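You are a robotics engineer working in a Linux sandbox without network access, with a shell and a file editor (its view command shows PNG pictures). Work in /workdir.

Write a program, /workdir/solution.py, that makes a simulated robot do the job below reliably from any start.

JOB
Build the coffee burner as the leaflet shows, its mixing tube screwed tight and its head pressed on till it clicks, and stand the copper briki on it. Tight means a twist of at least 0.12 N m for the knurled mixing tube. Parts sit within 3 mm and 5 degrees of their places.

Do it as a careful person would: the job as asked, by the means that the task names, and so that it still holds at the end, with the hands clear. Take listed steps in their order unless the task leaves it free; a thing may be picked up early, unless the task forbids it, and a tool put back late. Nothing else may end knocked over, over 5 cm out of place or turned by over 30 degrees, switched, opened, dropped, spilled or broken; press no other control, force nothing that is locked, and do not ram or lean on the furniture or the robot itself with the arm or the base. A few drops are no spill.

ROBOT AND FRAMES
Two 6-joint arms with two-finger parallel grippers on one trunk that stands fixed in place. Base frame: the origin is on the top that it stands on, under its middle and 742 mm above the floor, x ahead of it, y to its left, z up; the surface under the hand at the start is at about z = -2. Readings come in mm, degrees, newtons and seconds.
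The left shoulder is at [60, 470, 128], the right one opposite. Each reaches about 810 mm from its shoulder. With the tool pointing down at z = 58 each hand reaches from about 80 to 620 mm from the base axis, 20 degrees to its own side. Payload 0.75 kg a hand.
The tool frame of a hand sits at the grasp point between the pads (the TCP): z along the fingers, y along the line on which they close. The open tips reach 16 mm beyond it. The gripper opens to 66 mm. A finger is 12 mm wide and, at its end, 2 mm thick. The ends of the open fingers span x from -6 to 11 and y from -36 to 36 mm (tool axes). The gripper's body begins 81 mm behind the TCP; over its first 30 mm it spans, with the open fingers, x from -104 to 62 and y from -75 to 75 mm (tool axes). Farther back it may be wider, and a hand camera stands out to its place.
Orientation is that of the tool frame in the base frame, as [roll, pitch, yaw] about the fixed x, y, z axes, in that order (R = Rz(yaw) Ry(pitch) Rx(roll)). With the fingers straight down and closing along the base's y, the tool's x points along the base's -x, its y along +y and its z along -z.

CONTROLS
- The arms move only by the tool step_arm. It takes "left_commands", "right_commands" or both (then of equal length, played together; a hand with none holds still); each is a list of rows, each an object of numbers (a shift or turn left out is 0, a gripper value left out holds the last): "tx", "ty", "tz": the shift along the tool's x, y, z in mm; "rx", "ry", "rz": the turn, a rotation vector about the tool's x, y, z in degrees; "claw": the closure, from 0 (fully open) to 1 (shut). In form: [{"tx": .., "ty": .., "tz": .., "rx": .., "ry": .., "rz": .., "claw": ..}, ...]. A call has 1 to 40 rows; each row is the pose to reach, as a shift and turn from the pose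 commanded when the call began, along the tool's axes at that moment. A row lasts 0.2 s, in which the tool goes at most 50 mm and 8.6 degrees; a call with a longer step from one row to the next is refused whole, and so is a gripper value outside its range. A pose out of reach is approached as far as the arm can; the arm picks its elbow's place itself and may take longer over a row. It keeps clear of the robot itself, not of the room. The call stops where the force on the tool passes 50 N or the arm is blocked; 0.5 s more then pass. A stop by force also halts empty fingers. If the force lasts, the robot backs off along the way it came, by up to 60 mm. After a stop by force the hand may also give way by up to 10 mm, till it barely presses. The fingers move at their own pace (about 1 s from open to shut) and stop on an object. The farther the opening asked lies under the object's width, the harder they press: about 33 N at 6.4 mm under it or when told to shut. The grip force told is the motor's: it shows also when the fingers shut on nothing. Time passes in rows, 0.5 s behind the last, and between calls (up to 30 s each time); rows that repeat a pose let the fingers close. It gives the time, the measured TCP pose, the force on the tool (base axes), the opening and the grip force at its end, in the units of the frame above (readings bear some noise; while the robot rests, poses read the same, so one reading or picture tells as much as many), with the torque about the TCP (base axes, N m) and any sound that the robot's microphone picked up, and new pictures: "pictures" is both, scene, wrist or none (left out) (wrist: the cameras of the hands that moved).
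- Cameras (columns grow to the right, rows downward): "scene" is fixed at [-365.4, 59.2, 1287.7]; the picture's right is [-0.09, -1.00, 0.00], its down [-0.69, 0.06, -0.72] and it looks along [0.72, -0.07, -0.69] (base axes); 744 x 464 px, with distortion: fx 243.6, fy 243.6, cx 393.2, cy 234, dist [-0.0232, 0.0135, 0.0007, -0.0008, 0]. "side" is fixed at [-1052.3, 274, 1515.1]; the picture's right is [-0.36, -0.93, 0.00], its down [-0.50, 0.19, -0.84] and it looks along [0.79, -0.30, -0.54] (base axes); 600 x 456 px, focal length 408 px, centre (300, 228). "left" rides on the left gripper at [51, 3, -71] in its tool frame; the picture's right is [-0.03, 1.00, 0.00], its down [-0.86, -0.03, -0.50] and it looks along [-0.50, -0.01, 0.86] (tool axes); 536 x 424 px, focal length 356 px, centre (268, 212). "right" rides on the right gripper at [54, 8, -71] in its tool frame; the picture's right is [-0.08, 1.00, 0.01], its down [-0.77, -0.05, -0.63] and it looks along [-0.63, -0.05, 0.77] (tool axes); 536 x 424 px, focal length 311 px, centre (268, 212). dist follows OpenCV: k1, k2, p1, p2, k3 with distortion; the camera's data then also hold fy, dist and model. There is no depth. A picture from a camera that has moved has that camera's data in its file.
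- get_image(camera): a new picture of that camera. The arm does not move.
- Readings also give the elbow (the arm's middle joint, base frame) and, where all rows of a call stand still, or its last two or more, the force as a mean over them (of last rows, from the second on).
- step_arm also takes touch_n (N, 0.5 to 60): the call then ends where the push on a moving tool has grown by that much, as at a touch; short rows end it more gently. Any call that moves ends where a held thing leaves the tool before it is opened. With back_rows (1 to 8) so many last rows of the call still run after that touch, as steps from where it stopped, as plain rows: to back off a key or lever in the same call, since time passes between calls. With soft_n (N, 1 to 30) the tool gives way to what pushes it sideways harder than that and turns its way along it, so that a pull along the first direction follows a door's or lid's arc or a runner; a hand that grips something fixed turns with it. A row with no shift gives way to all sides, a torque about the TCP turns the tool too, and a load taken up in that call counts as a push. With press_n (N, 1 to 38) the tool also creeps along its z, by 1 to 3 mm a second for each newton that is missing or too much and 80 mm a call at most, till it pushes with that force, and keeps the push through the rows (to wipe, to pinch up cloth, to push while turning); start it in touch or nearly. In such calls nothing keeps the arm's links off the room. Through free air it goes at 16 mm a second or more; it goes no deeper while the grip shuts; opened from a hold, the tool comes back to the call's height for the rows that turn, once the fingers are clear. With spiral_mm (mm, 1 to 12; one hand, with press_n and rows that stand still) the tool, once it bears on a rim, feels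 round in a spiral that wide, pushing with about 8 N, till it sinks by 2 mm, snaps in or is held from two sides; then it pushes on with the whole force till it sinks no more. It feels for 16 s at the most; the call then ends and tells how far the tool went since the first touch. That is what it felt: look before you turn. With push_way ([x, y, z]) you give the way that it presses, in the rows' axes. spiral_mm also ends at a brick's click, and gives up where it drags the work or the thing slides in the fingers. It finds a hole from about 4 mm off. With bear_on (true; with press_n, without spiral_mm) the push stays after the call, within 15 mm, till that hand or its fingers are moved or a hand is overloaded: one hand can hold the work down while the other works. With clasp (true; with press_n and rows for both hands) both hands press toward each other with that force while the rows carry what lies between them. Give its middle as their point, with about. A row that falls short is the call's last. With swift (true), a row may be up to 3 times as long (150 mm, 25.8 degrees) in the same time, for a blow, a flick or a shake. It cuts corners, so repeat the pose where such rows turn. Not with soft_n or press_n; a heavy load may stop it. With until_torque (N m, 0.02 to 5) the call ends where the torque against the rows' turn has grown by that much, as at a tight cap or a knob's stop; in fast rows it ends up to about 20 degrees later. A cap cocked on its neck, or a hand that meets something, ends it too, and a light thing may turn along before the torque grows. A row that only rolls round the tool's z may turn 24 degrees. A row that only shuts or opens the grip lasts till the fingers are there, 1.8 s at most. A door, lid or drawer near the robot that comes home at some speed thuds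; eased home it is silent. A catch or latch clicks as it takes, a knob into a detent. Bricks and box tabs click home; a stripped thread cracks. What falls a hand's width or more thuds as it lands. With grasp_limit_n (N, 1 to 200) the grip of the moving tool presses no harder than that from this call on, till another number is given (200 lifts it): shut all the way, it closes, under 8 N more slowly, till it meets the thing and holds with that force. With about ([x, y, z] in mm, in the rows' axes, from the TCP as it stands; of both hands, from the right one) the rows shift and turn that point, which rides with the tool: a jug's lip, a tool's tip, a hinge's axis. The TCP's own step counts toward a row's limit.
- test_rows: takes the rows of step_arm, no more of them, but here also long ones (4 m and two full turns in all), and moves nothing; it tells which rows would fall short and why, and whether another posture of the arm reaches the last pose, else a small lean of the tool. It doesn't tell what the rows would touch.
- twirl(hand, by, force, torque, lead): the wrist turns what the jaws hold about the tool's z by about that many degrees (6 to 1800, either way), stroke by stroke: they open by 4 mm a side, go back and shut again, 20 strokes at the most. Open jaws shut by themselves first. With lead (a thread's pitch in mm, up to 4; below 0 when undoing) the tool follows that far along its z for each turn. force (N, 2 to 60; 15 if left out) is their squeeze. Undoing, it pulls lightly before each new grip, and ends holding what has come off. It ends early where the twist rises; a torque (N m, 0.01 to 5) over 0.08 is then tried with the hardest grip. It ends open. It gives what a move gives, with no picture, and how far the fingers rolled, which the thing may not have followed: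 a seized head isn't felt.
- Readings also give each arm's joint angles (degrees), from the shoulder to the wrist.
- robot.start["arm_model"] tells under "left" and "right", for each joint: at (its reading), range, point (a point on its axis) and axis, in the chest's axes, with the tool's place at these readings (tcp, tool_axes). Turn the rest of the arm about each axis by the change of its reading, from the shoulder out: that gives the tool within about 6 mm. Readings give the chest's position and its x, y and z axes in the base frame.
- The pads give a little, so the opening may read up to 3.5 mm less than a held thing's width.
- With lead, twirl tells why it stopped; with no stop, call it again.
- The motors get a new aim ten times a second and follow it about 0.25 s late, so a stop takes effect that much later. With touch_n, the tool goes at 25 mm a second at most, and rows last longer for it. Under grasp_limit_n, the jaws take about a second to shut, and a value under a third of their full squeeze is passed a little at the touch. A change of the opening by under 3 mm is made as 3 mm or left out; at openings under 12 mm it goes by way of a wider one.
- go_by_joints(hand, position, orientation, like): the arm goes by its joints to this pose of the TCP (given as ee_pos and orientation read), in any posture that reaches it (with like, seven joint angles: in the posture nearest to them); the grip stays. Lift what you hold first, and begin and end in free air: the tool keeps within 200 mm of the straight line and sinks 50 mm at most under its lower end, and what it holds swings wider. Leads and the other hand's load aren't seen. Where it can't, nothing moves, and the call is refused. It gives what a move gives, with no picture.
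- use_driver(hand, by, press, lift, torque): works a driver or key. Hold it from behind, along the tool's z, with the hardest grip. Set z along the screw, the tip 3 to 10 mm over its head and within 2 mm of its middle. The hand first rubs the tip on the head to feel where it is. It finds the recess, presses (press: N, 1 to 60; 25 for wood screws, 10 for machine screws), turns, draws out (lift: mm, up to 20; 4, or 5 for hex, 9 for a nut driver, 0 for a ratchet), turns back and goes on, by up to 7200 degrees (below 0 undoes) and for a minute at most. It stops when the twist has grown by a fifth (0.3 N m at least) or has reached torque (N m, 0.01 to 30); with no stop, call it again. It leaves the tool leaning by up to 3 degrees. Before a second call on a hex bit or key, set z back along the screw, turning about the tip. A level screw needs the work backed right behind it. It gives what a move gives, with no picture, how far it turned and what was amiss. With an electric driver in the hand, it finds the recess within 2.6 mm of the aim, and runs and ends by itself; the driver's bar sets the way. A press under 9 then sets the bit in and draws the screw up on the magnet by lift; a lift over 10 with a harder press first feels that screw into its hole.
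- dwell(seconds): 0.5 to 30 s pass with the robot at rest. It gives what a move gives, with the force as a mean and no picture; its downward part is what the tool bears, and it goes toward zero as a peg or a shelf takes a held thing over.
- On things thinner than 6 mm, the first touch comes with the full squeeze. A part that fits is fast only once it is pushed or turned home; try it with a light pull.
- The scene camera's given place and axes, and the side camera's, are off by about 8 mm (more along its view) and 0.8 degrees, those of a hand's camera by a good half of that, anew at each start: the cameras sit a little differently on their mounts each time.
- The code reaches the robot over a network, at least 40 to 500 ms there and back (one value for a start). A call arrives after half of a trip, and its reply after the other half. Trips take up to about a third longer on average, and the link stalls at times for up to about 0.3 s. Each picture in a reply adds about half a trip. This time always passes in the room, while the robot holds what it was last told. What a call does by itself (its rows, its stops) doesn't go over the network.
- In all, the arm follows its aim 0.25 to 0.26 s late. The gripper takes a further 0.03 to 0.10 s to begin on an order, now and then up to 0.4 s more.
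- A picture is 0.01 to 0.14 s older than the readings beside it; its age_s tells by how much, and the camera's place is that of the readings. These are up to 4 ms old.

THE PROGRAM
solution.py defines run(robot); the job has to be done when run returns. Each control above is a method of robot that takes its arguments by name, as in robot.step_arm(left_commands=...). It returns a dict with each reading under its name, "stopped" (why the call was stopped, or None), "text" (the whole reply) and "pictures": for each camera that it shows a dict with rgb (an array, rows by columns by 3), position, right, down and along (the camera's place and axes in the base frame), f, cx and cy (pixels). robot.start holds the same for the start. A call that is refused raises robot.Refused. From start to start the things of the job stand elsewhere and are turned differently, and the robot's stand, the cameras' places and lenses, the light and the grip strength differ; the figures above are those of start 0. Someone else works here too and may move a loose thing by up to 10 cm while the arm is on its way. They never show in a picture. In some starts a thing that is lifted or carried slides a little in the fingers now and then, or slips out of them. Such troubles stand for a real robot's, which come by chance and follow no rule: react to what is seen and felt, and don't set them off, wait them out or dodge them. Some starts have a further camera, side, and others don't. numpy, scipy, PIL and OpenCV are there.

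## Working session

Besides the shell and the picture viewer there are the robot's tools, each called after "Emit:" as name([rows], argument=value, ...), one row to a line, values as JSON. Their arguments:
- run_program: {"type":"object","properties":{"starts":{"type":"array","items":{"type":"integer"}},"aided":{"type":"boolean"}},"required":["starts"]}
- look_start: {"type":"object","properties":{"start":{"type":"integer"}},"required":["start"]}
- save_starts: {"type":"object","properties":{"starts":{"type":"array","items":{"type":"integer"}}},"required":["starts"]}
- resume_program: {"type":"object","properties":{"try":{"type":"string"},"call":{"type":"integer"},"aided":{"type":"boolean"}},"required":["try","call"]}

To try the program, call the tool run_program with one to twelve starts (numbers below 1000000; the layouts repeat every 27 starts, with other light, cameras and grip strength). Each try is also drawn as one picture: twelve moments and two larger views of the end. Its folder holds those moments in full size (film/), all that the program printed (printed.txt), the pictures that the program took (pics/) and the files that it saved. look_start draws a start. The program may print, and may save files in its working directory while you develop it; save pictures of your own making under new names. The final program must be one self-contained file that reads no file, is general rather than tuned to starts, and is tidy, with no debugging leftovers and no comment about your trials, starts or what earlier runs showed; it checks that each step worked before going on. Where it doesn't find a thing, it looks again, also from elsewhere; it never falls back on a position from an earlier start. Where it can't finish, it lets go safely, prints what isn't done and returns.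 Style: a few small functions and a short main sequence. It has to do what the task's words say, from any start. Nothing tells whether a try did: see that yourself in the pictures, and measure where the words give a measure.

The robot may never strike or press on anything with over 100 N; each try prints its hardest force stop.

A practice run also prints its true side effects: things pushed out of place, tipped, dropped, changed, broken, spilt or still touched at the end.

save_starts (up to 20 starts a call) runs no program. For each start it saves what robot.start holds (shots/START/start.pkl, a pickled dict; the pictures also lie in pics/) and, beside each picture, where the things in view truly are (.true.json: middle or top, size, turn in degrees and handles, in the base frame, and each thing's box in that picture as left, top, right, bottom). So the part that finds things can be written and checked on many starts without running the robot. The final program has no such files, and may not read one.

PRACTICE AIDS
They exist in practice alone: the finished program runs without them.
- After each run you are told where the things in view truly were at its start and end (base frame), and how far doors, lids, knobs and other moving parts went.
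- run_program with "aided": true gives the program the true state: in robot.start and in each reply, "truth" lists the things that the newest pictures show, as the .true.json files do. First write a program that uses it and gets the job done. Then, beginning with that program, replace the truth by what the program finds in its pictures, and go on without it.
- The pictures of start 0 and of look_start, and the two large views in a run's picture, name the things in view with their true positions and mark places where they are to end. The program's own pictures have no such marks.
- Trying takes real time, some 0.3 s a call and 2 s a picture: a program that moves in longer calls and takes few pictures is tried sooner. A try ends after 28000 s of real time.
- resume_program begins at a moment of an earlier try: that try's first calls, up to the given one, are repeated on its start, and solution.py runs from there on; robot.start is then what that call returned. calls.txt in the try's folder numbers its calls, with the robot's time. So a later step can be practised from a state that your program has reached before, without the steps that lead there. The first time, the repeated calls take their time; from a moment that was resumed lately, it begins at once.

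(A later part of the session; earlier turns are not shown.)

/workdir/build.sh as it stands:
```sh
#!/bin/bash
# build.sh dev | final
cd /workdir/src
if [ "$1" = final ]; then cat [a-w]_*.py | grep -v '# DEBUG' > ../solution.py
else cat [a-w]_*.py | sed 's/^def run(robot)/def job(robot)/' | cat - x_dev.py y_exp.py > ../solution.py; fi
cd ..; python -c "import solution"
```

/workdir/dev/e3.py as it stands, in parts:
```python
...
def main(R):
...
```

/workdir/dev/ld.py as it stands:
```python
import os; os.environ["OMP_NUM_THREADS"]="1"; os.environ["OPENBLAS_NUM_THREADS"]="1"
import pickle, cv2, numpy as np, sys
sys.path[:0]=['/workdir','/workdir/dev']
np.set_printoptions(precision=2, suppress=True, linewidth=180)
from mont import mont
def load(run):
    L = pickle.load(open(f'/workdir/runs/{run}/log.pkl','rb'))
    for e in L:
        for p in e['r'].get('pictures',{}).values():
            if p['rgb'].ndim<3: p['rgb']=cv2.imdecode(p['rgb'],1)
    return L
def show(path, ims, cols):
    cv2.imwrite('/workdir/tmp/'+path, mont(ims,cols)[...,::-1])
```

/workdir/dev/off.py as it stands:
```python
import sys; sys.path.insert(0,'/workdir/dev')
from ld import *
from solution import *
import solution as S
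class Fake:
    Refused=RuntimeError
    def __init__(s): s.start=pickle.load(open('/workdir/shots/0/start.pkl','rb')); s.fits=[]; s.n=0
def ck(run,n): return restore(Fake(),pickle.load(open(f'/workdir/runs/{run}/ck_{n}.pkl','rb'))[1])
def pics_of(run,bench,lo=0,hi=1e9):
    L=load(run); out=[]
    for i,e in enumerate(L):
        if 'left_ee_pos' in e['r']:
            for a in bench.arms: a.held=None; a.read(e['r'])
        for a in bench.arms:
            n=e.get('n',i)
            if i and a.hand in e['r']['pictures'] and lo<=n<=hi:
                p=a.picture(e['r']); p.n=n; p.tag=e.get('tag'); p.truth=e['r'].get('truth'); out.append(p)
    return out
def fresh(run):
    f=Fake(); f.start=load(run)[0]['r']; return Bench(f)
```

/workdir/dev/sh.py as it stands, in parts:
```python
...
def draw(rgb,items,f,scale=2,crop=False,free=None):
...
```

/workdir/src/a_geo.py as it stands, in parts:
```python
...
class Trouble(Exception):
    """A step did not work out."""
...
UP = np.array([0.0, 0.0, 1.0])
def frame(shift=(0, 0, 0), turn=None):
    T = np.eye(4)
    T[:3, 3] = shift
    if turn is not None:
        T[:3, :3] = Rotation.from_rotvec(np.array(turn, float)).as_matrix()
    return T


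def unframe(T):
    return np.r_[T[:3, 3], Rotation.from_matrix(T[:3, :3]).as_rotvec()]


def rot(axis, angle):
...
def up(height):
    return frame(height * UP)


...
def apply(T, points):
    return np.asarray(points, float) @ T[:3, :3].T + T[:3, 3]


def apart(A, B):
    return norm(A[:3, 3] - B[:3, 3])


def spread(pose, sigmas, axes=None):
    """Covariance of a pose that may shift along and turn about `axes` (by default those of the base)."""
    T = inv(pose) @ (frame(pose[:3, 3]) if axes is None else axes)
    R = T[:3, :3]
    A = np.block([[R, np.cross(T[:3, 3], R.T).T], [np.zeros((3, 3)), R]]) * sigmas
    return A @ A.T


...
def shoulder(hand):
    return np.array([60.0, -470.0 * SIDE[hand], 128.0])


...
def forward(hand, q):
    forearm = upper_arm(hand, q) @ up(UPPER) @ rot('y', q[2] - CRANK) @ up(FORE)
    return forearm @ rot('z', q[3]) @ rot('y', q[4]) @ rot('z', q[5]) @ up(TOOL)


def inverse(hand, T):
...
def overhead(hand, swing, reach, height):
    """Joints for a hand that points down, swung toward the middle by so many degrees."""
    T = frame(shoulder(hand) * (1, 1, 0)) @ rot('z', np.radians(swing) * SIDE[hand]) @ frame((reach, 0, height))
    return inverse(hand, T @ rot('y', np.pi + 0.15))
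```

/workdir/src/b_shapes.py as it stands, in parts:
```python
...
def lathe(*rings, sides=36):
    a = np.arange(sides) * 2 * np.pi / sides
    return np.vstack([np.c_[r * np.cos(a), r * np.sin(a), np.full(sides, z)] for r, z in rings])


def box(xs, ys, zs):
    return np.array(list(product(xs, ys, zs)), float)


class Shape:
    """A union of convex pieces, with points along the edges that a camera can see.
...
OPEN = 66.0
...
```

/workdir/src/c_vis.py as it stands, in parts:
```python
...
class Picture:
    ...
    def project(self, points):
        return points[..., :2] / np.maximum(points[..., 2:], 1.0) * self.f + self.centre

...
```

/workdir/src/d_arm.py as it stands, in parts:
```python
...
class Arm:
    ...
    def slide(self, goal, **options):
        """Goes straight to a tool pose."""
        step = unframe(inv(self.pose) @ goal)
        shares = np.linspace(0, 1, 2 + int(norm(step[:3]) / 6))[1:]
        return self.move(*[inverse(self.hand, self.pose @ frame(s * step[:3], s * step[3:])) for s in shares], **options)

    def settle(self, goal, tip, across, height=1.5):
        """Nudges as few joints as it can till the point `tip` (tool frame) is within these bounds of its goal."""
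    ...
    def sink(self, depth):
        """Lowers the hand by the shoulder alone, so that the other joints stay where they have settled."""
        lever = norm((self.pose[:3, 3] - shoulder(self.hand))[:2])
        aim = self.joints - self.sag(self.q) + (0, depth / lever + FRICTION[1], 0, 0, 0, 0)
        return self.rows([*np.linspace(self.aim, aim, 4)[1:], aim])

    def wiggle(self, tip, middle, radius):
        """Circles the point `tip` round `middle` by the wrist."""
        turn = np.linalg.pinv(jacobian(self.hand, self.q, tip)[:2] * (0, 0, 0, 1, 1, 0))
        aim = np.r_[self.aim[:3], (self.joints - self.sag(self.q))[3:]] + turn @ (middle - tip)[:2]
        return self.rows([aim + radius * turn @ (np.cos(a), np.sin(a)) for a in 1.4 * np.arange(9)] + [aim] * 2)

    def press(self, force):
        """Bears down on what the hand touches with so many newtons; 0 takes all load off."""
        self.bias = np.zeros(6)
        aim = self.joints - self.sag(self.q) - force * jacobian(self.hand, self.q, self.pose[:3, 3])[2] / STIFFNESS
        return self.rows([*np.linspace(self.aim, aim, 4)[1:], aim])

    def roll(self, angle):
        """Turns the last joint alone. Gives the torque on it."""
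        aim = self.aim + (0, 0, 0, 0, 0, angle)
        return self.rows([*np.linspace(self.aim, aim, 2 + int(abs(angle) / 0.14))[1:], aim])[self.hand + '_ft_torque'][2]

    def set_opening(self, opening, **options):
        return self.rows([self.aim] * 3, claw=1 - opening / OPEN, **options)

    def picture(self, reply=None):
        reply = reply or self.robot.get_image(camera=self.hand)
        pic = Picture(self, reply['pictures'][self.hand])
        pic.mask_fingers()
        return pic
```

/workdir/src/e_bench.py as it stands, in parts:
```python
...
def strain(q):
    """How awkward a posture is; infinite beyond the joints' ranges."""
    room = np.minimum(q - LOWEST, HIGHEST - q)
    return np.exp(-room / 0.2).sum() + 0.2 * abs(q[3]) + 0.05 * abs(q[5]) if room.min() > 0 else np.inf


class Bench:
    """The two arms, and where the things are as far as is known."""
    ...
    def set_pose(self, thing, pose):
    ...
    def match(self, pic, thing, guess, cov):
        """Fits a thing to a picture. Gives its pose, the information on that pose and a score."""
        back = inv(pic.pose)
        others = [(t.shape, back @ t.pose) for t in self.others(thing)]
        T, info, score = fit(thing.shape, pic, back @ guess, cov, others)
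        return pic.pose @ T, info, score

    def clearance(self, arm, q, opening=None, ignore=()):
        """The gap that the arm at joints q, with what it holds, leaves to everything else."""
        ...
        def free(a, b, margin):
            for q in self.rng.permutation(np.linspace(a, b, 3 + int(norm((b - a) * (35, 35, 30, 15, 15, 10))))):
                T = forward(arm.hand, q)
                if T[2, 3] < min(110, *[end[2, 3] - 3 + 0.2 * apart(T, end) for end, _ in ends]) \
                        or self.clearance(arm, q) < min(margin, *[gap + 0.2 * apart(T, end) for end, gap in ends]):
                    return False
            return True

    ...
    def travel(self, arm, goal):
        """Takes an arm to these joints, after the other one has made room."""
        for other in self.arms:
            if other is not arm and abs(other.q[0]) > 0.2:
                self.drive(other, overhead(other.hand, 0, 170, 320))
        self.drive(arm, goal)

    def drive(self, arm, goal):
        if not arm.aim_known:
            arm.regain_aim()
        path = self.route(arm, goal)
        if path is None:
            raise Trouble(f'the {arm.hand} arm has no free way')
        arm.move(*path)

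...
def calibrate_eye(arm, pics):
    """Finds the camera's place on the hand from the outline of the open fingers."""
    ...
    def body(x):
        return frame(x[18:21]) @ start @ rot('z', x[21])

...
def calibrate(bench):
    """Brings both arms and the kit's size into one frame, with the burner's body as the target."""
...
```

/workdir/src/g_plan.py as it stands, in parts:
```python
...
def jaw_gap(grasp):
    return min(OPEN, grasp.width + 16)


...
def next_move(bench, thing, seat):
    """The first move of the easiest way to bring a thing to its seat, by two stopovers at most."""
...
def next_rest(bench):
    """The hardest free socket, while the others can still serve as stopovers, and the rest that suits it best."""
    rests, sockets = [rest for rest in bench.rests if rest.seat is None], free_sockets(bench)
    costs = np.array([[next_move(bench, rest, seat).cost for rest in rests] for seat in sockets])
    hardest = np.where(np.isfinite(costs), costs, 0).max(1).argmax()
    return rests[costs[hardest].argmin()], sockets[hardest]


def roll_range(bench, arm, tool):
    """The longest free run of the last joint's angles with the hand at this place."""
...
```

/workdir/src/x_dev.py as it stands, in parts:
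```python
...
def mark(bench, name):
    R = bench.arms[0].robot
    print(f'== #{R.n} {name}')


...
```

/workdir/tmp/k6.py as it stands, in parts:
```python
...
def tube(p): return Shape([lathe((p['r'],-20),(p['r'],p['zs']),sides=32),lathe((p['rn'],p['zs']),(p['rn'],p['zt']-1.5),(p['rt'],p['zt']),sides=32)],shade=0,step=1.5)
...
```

View /workdir/tmp/a.png

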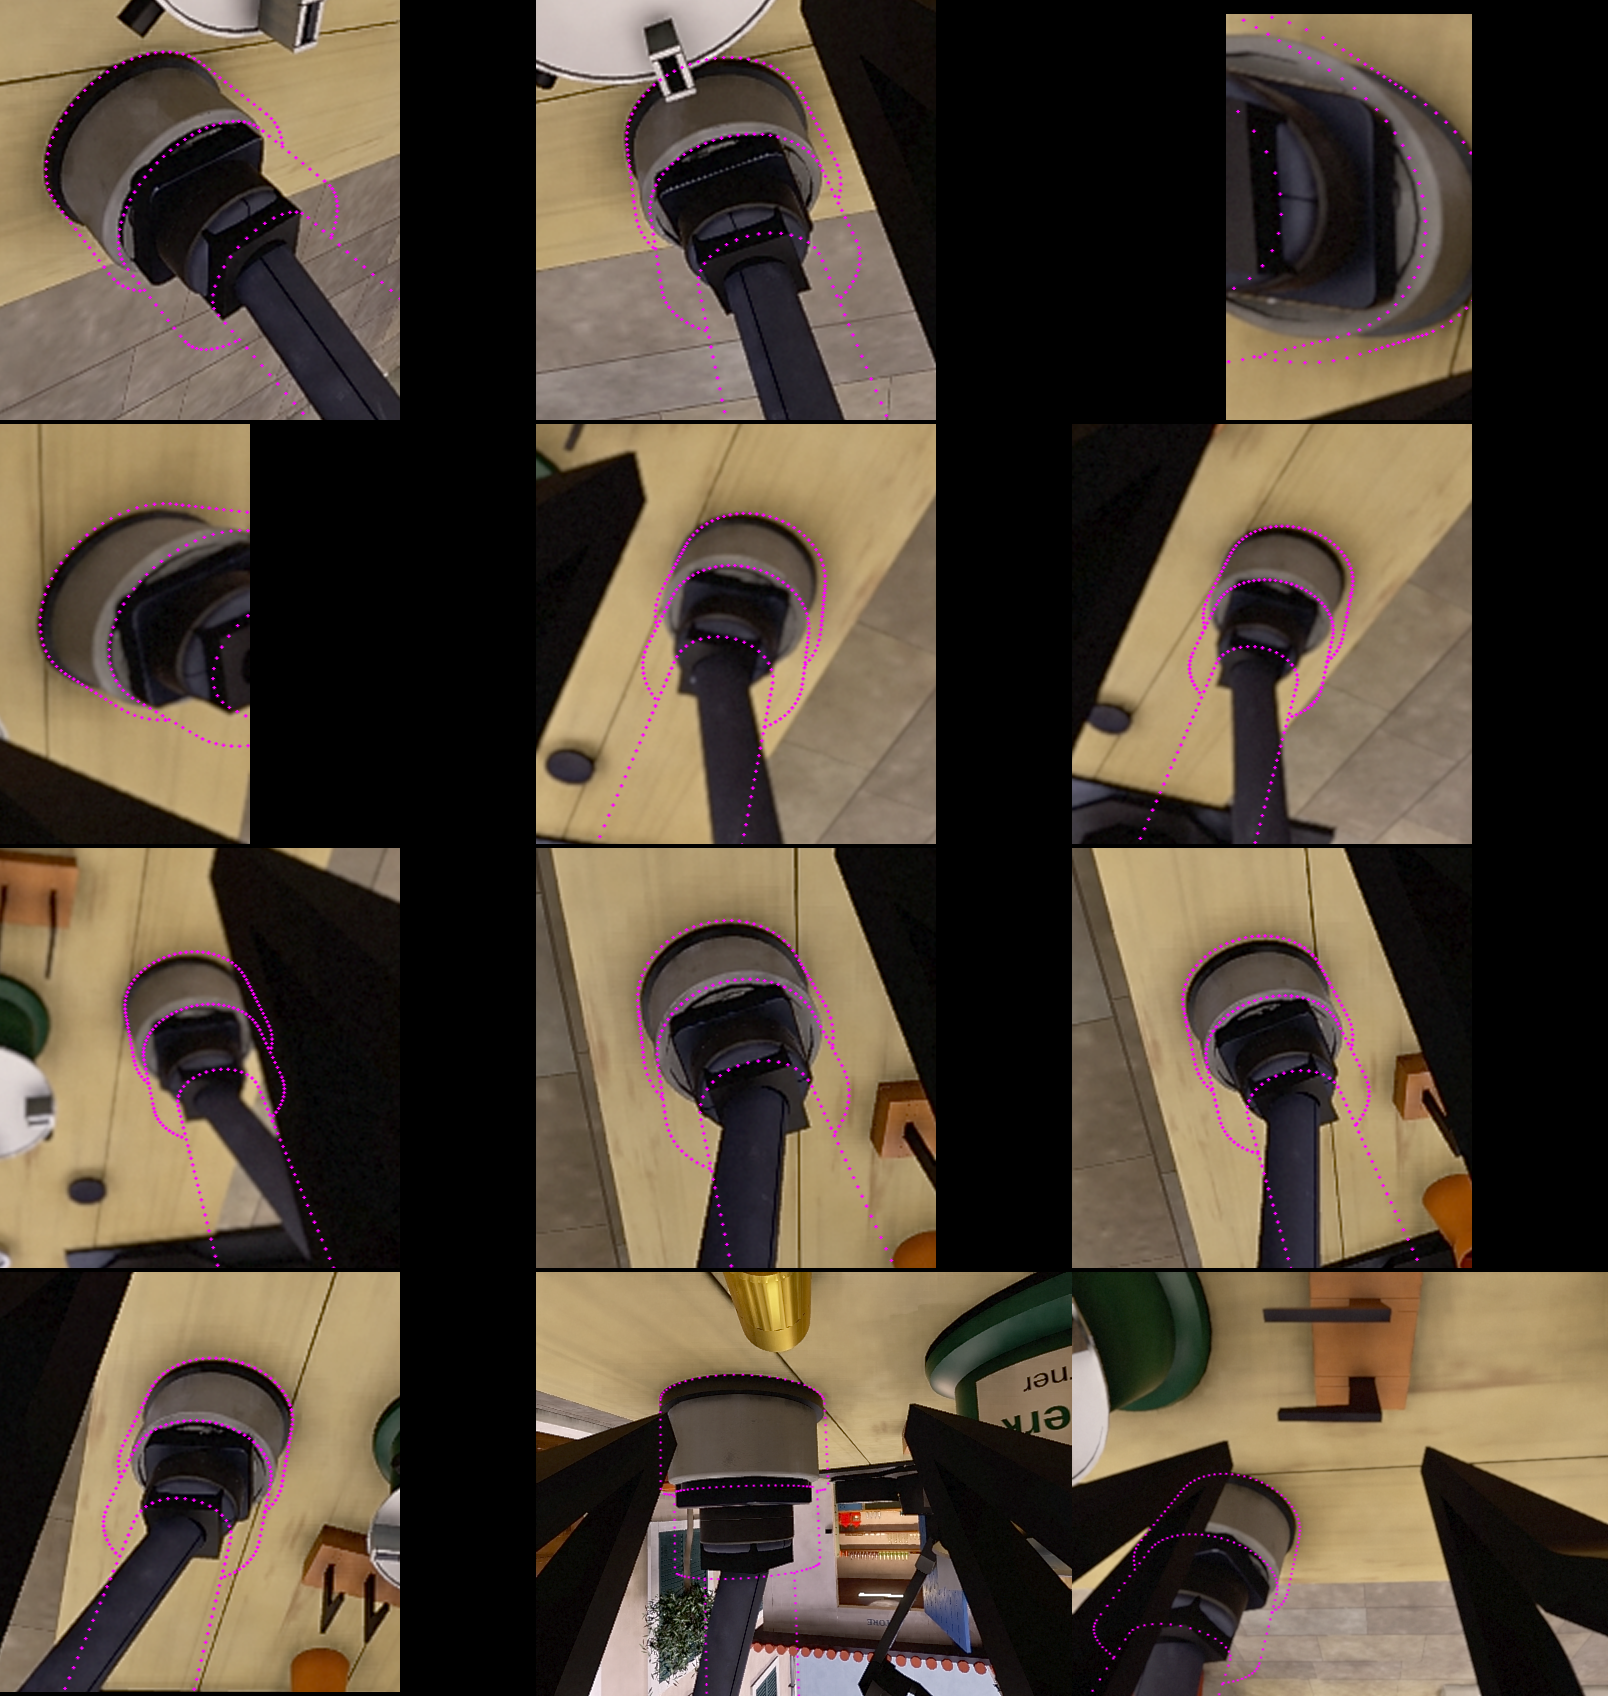

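```bash
cd /workdir && python - <<'E'
import sys; sys.path.insert(0,'dev')
from off import *
from sh import draw
print([tuple(np.round(pickle.load(open(f'shots/{k}/start.pkl','rb'))['pictures']['scene']['position']).astype(int).tolist()) for k in range(40)])
ims=[]
for run in ('007_start3','006_start40','006_start41','006_start42','006_start43'):
  b=fresh(run); c=np.array(b.arms[0].robot.start['pictures']['scene']['position']); print(run,c)
  M=Shape([lathe((56,-10),(52,45)),box((-35,35),(-35,35),(45,60)),lathe((34,60),(34,97)),np.vstack([lathe((18,97)),lathe((18,0))+c])],step=6,shade=0)
  if run[-2:]=='t3':
    st=ck('009_start3',146)
    for a,c in zip(b.arms,st.arms): a.offset,a.eye=c.offset,c.eye
  P=pics_of(run,b); P=[P[i] for i in (3,4,11,12)]
  for p in P: ims.append(cv2.resize(draw(p.rgb,[(M,inv(p.pose),[])],p.f,scale=1),None,fx=.7,fy=.7,interpolation=cv2.INTER_AREA))
show('a.png',ims,4)
E
```

```text
[(-365, 59, 1288), (-92, 2, 639), (-98, -24, 637), (-101, -10, 632), (-89, 0, 642), (-107, -31, 634), (-103, 17, 632), (-95, 18, 639), (-717, 1099, 1408), (-94, 14, 635), (-91, 20, 643), (-99, -20, 636), (-90, -26, 645), (-91, -2, 640), (-102, -20, 633), (-106, -26, 632), (-88, 26, 647), (-101, -6, 632), (-95, -1, 637), (-90, 5, 641), (-99, 24, 637), (-102, -14, 632), (-92, 2, 639), (-100, 4, 632), (-99, -14, 634), (-97, -2, 635), (-96, -10, 636), (-519, 447, 1580), (-102, -13, 632), (-91, -4, 640), (-101, -8, 632), (-96, -14, 636), (-100, -19, 635), (-100, 1, 632), (-95, 10, 637), (-105, -34, 636), (-98, -15, 636), (-92, 3, 639), (-99, 18, 635), (-85, -4, 646)]
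007_start3 [-101.2  -10.4  632.4]
006_start40 [-92.6   6.8 638.6]
006_start41 [-94.8 -19.1 638.8]
006_start42 [-109.2  -31.5  632.4]
006_start43 [-88.3  13.1 643.5]
```

View /workdir/tmp/a.png

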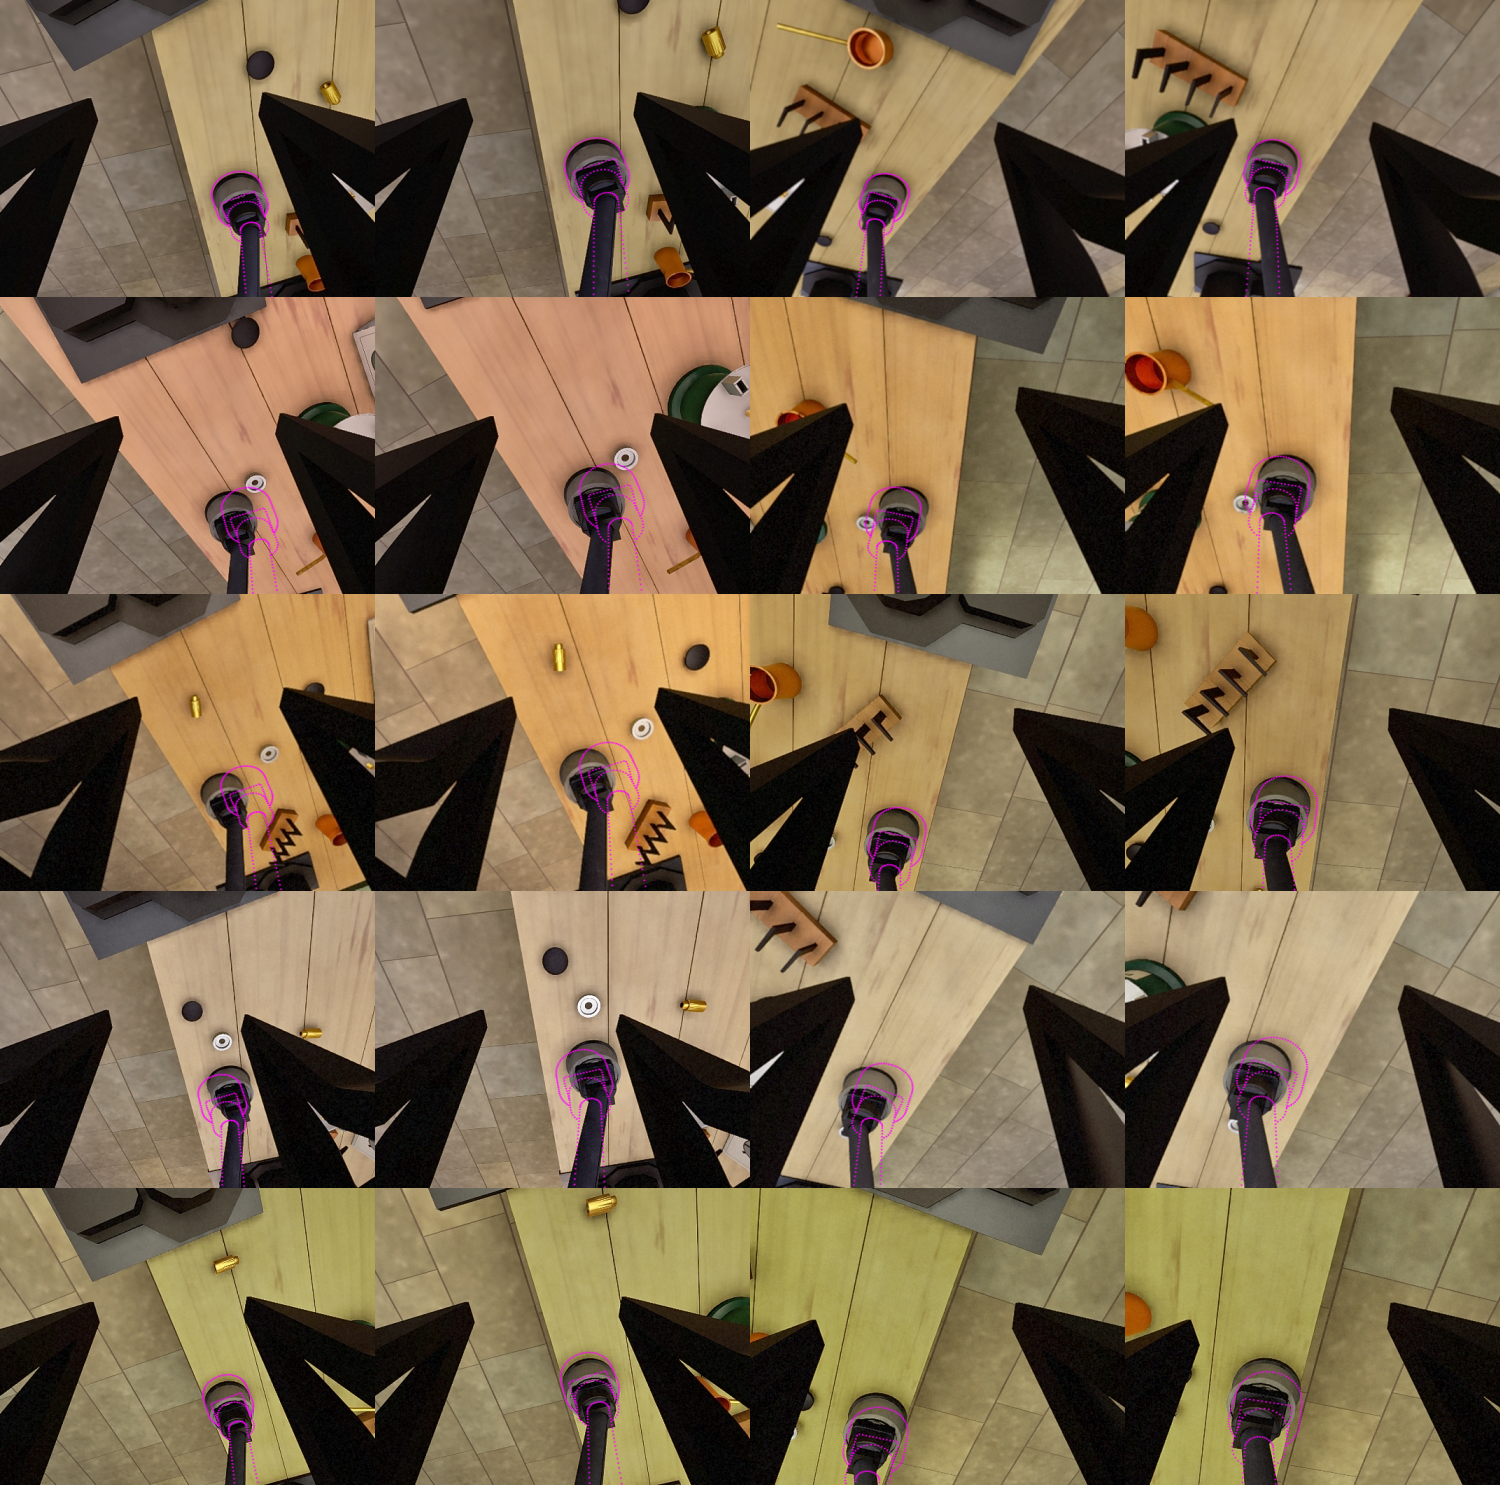

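```bash
cd /workdir && python - <<'E'
import sys; sys.path.insert(0,'dev')
from off import *
from sh import draw
ims=[]
M=Shape([lathe((55,-10),(51,45)),box((-35,35),(-35,35),(45,60)),box((-27,27),(-27,27),(60,98)),lathe((33,60),(33,85)),np.vstack([lathe((18,97)),lathe((18,600))+(-135,0,0)])],step=5,shade=0)
b=fresh('007_start3'); st=ck('009_start3',146)
for a,c in zip(b.arms,st.arms): a.offset,a.eye=c.offset,c.eye
for p in pics_of('007_start3',b)+pics_of('009_start3',b):
        T=S.inv(p.pose)
        u=S.apply(T,(0,0,50)); u=p.project(u).astype(int)
        if u.min()<10 or u[0]>525 or u[1]>410 or not p.free[u[1],u[0]]: continue
        im=draw(p.rgb,[(M,T,[])],p.f,scale=2); im=np.pad(im,((200,400),(200,200),(0,0))); ims.insert(0,im[u[1]*2+50:u[1]*2+550,u[0]*2+30:u[0]*2+370])
print(len(ims)); show('a.png',ims[:12],4)
E
```

```text
11
```

View /workdir/tmp/a.png

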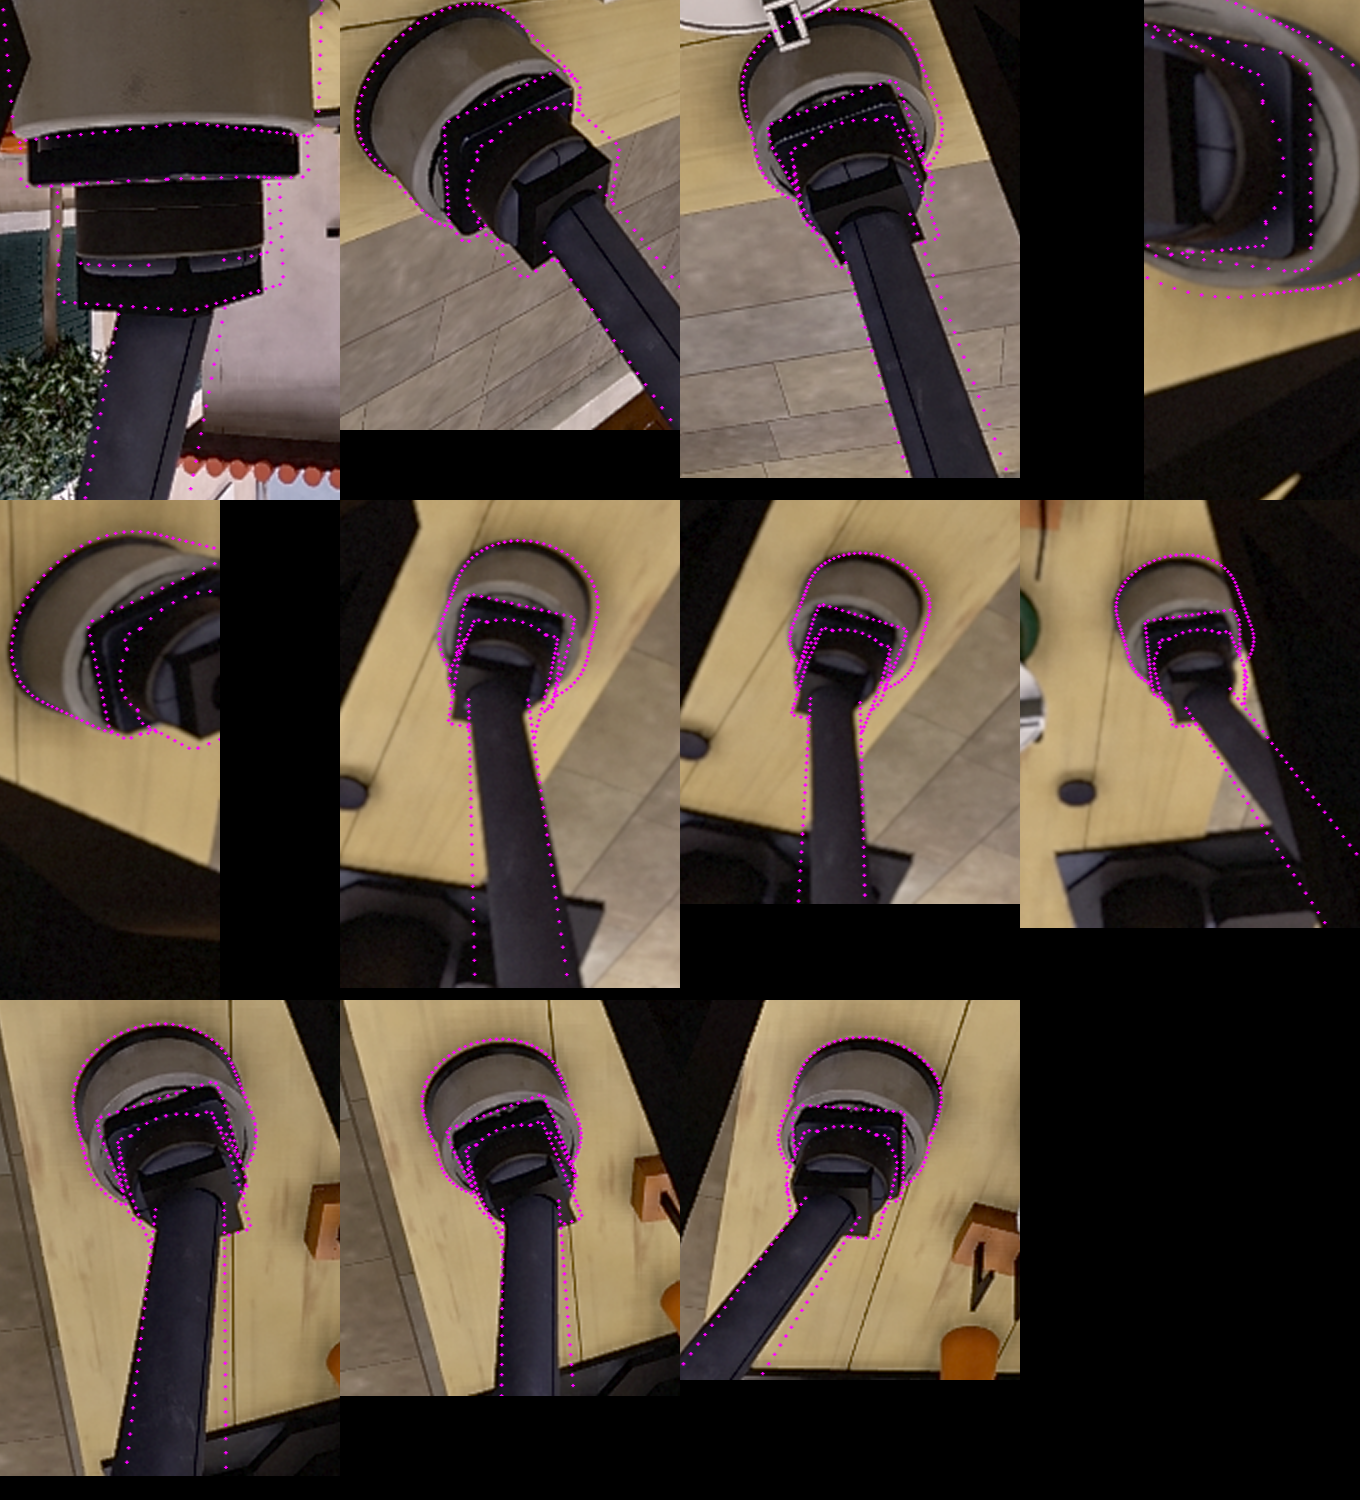

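```bash
cd /workdir && python - <<'E'
import sys; sys.path.insert(0,'dev'); from sub import sub
sub('b',"MAST = Shape([lathe((56, -10), (56, 50)), lathe((48, 50), (48, 100)), lathe((30, 100), (30, 900))], step=50)",
"""MAST = Shape([lathe((56, -10), (52, 45)), box((-35, 35), (-35, 35), (45, 60)), lathe((35, 60), (35, 98)),
              np.vstack([lathe((21, 98)), lathe((21, 650)) - (150, 0, 0)])], step=50)""")
sub('e',"""    while postures and len(views) < 7 and len(taken) < 11:
        postures.sort(key=lambda q: min(norm((q - t) * (1, 2, 2, 1, 1, 0.6)) for t in taken), reverse=not views)
""","""    while postures and len(views) < 4 and len(taken) < 7:
        postures.sort(key=lambda q: min(norm((q - t) * (1, 2, 2, 1, 1, 0.6)) for t in taken))
""")
sub('e',"for arm in bench.arms[::-1] for view","for arm in bench.arms[::-1] * 2 for view")
sub('e',"for view in views) >= 5","for view in views) >= 6")
E
cat > src/f_find.py <<'E'
# ---------------------------------------------------------------- finding things

GOOD = dict(body=0.5, tube=0.42, head=0.42, cap=0.55, rest=0.42, briki=0.5, rack=0.45)
LOOKOUTS = [(10, 160, 320), (45, 160, 320), (80, 160, 320), (112, 160, 320),
            (106, 270, 290), (82, 340, 280), (62, 340, 280), (40, 270, 300)]


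def survey(bench, arm):
    """Pictures of the arm's half of the table, from high above it."""
    pics = []
    for lookout in LOOKOUTS:
        bench.travel(arm, overhead(arm.hand, *lookout))
        pics.append(arm.picture())
    return pics


def look(bench, pic, thing, sigmas, axes=None):
    """Updates a thing's pose from a picture, which has to show it about where it is thought to be."""
    pose, _, score = bench.match(pic, thing, thing.pose, spread(thing.pose, sigmas, axes))
    print(f'   #{pic.n} look', thing.kind, round(score, 2), pose[:3, 3] - thing.pose[:3, 3], np.degrees(unframe(pose @ inv(thing.pose))[3:]))  # DEBUG
    if score < GOOD[thing.kind]:
        thing.lost = True
        raise Trouble(f'the {thing.kind} is not seen where it should be')
    bench.set_pose(thing, pose)


def look_at_body(bench, pic, turn=0.04):
    look(bench, pic, bench.body, (4, 4, 1, 0.003, 0.003, turn), bench.body.pose @ up(100))


def find_lost(bench):
    if any(thing.lost for thing in bench.kit):
        locate(bench, [pic for arm in bench.arms if not arm.held for pic in survey(bench, arm)])


def get_bearings(bench):
    pics = []
    for arm in bench.arms:
        pics += survey(bench, arm)
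        calibrate_eye(arm, pics[-len(LOOKOUTS):])
    from_truth(bench)
    calibrate(bench)
    from_truth(bench, ('tube', 'head', 'cap', 'briki', 'rack', 'leaflet'))


E
cat > src/h_skill.py <<'E'
# ---------------------------------------------------------------- handling the parts

ENTRY = dict(tube=6.5, head=7, cap=6, rest=22, briki=0)  # how deep each part drops into its seat


def grip(arm, tool, across):
    for height, bound in ((18, 2.0), (4, across), (0, across)):
        if height < arm.pose[2, 3] - tool[2, 3]:
            arm.slide(up(height) @ tool)
            arm.settle(up(height) @ tool, 10 * UP, bound, 1 + height / 6)
    print('   grasp error', unframe(inv(tool) @ arm.pose) * np.repeat([1, 57.3], 3))  # DEBUG
    r = arm.set_opening(0)
    print('   #%d grip' % arm.robot.n, arm.opening, r[arm.hand + '_grip_force'])  # DEBUG


def release(arm):
    """Takes the load off, opens a little, rises and opens fully."""
    arm.press(0)
    arm.held = None
    arm.set_opening(arm.opening + 9)
    arm.slide(up(40) @ arm.pose)
    arm.set_opening(OPEN)


def pick(bench, arm, thing, grasp):
    planned = thing.pose
    bench.travel(arm, inverse(arm.hand, up(45) @ planned @ grasp.pose))
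    look(bench, arm.picture(), thing, (5, 5, 2, 0.008, 0.008, 0.1))
    if apart(thing.pose, planned) > 8 or bench.clearance(
            arm, inverse(arm.hand, thing.pose @ grasp.pose), jaw_gap(grasp), [thing]) < 0:
        return
    arm.set_opening(jaw_gap(grasp))
    grip(arm, thing.pose @ grasp.pose, 1.0)
    if not -8 < arm.opening - grasp.width < 3:
        raise Trouble(f'the fingers did not close on the {thing.kind}')
    hold = inv(arm.pose) @ thing.pose
    hold[1, 3] -= (hold @ grasp.pose)[1, 3]
    arm.held, arm.hold, thing.seat = thing, hold, None
    arm.slide(up(45) @ arm.pose)


def press_home(arm):
    """Presses ever harder till there is a click."""
    for force in (8, 14, 20, 27, 35, 3):
        if not arm.clicked:
            r = arm.press(force)
            print('      press', force, r[arm.hand + '_force'], arm.pose[:3, 3])  # DEBUG
    return arm.clicked


def put(bench, arm, goal, seated):
    """Sets the held thing down on the table, or into its seat on the body, and lets go."""
    thing, seat = arm.held, inv(bench.body.pose) @ goal
    entry = ENTRY[thing.kind] * bench.size * seated
    bench.travel(arm, inverse(arm.hand, up(entry + 26) @ goal @ inv(arm.hold)))
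    pic = arm.picture()
    look(bench, pic, thing, (1.5, 0.3, 1.5, 0.02, 0.08, 0.03), arm.pose @ up(8))
    if seated:
        look_at_body(bench, pic)
        goal = bench.body.pose @ seat
    tool = up(entry + 4) @ goal @ inv(arm.hold)
    q = inverse(arm.hand, goal @ inv(arm.hold))
    if strain(q) == np.inf or bench.clearance(arm, q, ignore=[thing]) < -1:
        return
    arm.slide(up(1) @ tool)
    arm.settle(tool, arm.hold[:3, 3], 0.5 if seated else 3, 2.5)
    arm.clicked = False

    def height():
        return thing.pose[2, 3] - goal[2, 3]
    def rep(tag): print('   #%d' % arm.robot.n, tag, thing.pose[:3, 3] - goal[:3, 3], np.degrees(unframe(thing.pose @ inv(goal))[3:]), arm.robot.last.get(arm.hand + '_force'))  # DEBUG
    rep('over')  # DEBUG
    arm.sink(height() - entry + (7 if entry else 4))
    rep('sunk')  # DEBUG
    for radius in (1.5, 2.5, 3.5, None) if entry else ():
        if press_home(arm) if thing is bench.head else height() < entry - 3:
            arm.sink(max(0, height()) + 3)
            rep('down')  # DEBUG
            break
        if not radius:
            raise Trouble(f'the {thing.kind} does not go into its seat')
        arm.wiggle(thing.pose[:3, 3], goal[:3, 3], radius)
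        rep('wiggle')  # DEBUG
    release(arm)
    thing.pose, thing.seat = goal, seat if seated else None
    if seated:
        check_seat(bench, arm.picture(), thing)


def check_seat(bench, pic, thing):
    look_at_body(bench, pic)
    seat, thing.seat = thing.seat, None
    look(bench, pic, thing, (2, 2, 2, 0.04, 0.04, 0.03))
    off = unframe(inv(bench.body.pose @ seat) @ thing.pose)
    print('   seat', thing.kind, off * np.repeat([1, 57.3], 3))  # DEBUG
    across, height, tilt, turn = (1.8, 4, 0.07, 0.045) if thing is bench.briki else (3, 6, 0.1, 0.2)
    if norm(off[:2]) > across or abs(off[2]) > height or norm(off[3:5]) > tilt or abs(off[5]) > turn:
        raise Trouble(f'the {thing.kind} does not sit right')
    thing.seat = seat


def mount(bench, thing, seat):
    """Brings a part to its seat, a pose in the body's frame."""
    for _ in range(8):
        if thing.seat is not None and apart(thing.seat, seat) < 1:
            return
        move = next_move(bench, thing, seat)
        mark(bench, f'{thing.kind} cost {move.cost:.1f} {move.arm.hand} lean {np.degrees(np.arccos(-move.grasp.pose[2, 2])):.0f} w {move.grasp.width:.1f} to {move.goal[:3, 3]}')  # DEBUG
        if move.cost == np.inf:
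            thing.lost = True
            raise Trouble(f'no grasp brings the {thing.kind} to its seat')
        if not move.arm.held:
            thing.pose = move.start
            pick(bench, move.arm, thing, move.grasp)
        if move.arm.held:
            put(bench, move.arm, move.goal, move.seat is not None)
    raise Trouble(f'the {thing.kind} takes too many moves')


def screw_stroke(arm, end):
    """Turns the gripped tube, bearing down so that the body stays put. Tells whether it has come tight."""
    arm.press(18)
    torques = []
    while arm.q[5] < end - 0.3:
        torques.append(arm.roll(0.17))
        if torques[-1] > 0.12 and np.mean([torques[-1], arm.roll(0.02), arm.roll(0.02)]) > 0.13:
            for force in (18, 26, 34):
                arm.press(force)
                t = [arm.roll(0.015) for _ in range(6)]
                print('      tight', force, t, torques[-8:], arm.robot.last[arm.hand + '_force'])  # DEBUG
                if np.mean(t[1:]) > 0.21:
                    return True
            return False
    print('      stroke', np.mean(torques).round(3), np.max(torques), len(torques), arm.robot.last[arm.hand + '_force'], arm.opening)  # DEBUG
    return False


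def tighten(bench):
    """Screws the tube down its stud, stroke by stroke, till it takes well over the asked twist."""
    above = up(116 * bench.size) @ rot('y', np.pi)
    options = [(arm, roll_range(bench, arm, bench.body.pose @ above)) for arm in bench.arms]
    arm, rolls = max(options, key=lambda o: len(o[1]) - norm(shoulder(o[0].hand) - bench.body.pose[:3, 3]) / 30)
    mark(bench, f'tighten {arm.hand} {len(rolls)}')  # DEBUG
    if len(rolls) < 6:
        raise Trouble('no hand has room to turn the tube')

    def tool():
        return forward(arm.hand, np.r_[inverse(arm.hand, bench.body.pose @ above)[:5], rolls[0]])

    for _ in range(2 + 150 // len(rolls)):
        bench.travel(arm, inverse(arm.hand, up(45) @ tool()))
        look_at_body(bench, arm.picture(), 0.15)
        arm.set_opening(36)
        grip(arm, tool(), 0.7)
        if abs(arm.opening - 21 * bench.size) > 4:
            raise Trouble('the fingers did not close on the tube')
        tight = screw_stroke(arm, rolls[-1])
        release(arm)
        if tight:
            bench.tube.seat = up(91.4 * bench.size)
            pic = arm.picture()
            look_at_body(bench, pic, 0.2)
            return check_seat(bench, pic, bench.tube)
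    raise Trouble('the tube does not come tight')


def back_off(bench):
    """After a mishap: lifts the hands clear, and opens those that have nothing in them."""
    for arm in bench.arms:
        if arm.held and (arm.held.lost or arm.opening < 0.5):
            arm.held.lost = True
            arm.held = None
        if arm.pose[2, 3] < 250:
            if arm.held:
                arm.press(0)
                arm.slide(up(30) @ arm.pose)
            else:
                release(arm)
        elif not arm.held:
            arm.set_opening(OPEN)


E
cat > src/i_main.py <<'E'
# ---------------------------------------------------------------- the job

def persist(bench, step):
    """Does a step. After a mishap it backs off, finds what has gone astray and tries again."""
    for attempt in range(8):
        try:
            if attempt:
                back_off(bench)
                find_lost(bench)
            step(bench)
            return True
        except (Trouble, bench.arms[0].robot.Refused) as trouble:
            print('Mishap:', trouble)
            mishap(bench, attempt)  # DEBUG
    return False


def run(robot):
    bench = Bench(robot)
    steps = [('find the parts', get_bearings),
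             ('set the tube on its stud', lambda b: mount(b, b.tube, up(94.8 * b.size))),
             ('screw the tube tight', tighten),
             ('press the head on', lambda b: mount(b, b.head, up(124 * b.size))),
             ('lay the cap on', lambda b: mount(b, b.cap, up(133 * b.size))),
             *[(f'fit pot rest {n}', lambda b: mount(b, *next_rest(b))) for n in (1, 2, 3, 4)],
             ('stand the briki on', lambda b: mount(b, b.briki, up(158.3 * b.size)))]
    while steps and persist(bench, steps[0][1]):
        steps.pop(0)
    persist(bench, lambda b: [b.drive(arm, overhead(arm.hand, 0, 170, 320)) for arm in b.arms])
    print('Not done: ' + ', '.join(name for name, _ in steps) if steps else 'The burner is built and the briki is on it.')


E
python - <<'E'
import sys; sys.path.insert(0,'/workdir/dev'); from sub import sub
sub('x',"""    for e in R.log:
""","""    for e in R.log[since:]:
""")
sub('x',"def from_truth(bench, kinds=None):","""def mishap(bench, attempt):
    R = bench.arms[0].robot
    print('   !! #%d' % R.n, [l for l in R.last['text'].split('\\n') if not l.startswith(('left_', 'right_', 'chest', 'time', 'head pan'))], [a.opening for a in bench.arms])
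    R.mishaps = R.__dict__.get('mishaps', 0) + 1
    if R.mishaps > MAX_MISHAPS: raise RuntimeError('too many mishaps')


def locate(bench, pics):
    R = bench.arms[0].robot
    kinds = [t.kind for t in bench.kit if t.lost]
    print('   truth', {t['name'] + str(t['centre']): (t['yaw'], t['tilt']) for e in R.log[pics[0].n - R.n - 1:] for t in e['r'].get('truth', []) if any(k in t['name'] for k in kinds)})
    if 'rest' in kinds: raise RuntimeError('rest lost')
    old = bench.body.pose
    from_truth(bench, kinds, pics[0].n - R.n - 1)
    bench.set_pose(bench.body, bench.body.pose)
    for t in bench.kit: t.lost = False


def from_truth(bench, kinds=None, since=0):""")
sub('x',"            main(R)","            job(R)")
E
cat > src/y_exp.py <<'E'
RESUME = None
MAX_MISHAPS = 5
E
./build.sh && python dev/plantest.py 9 36 21 19
```

```text
9 FAIL [31, 0] l0(1) l0(1) | r41(5) r25(4) r12(3) r12(3) | r25(2) 14s
36 FAIL [31, 0] l0(1) l0(1) | r41(5) r25(4) r12(3) r12(3) | r25(2) 14s
21 l90(11)*l49(4) [31, 31] l0(1) l0(1) | r0(3) r0(2) r0(2) r0(2) | r12(1) 12s
19 r90(7)r49(4) [31, 31] l0(1) l12(1) | r12(3) r25(3) r0(2) r0(2) | r25(2) 10s
```

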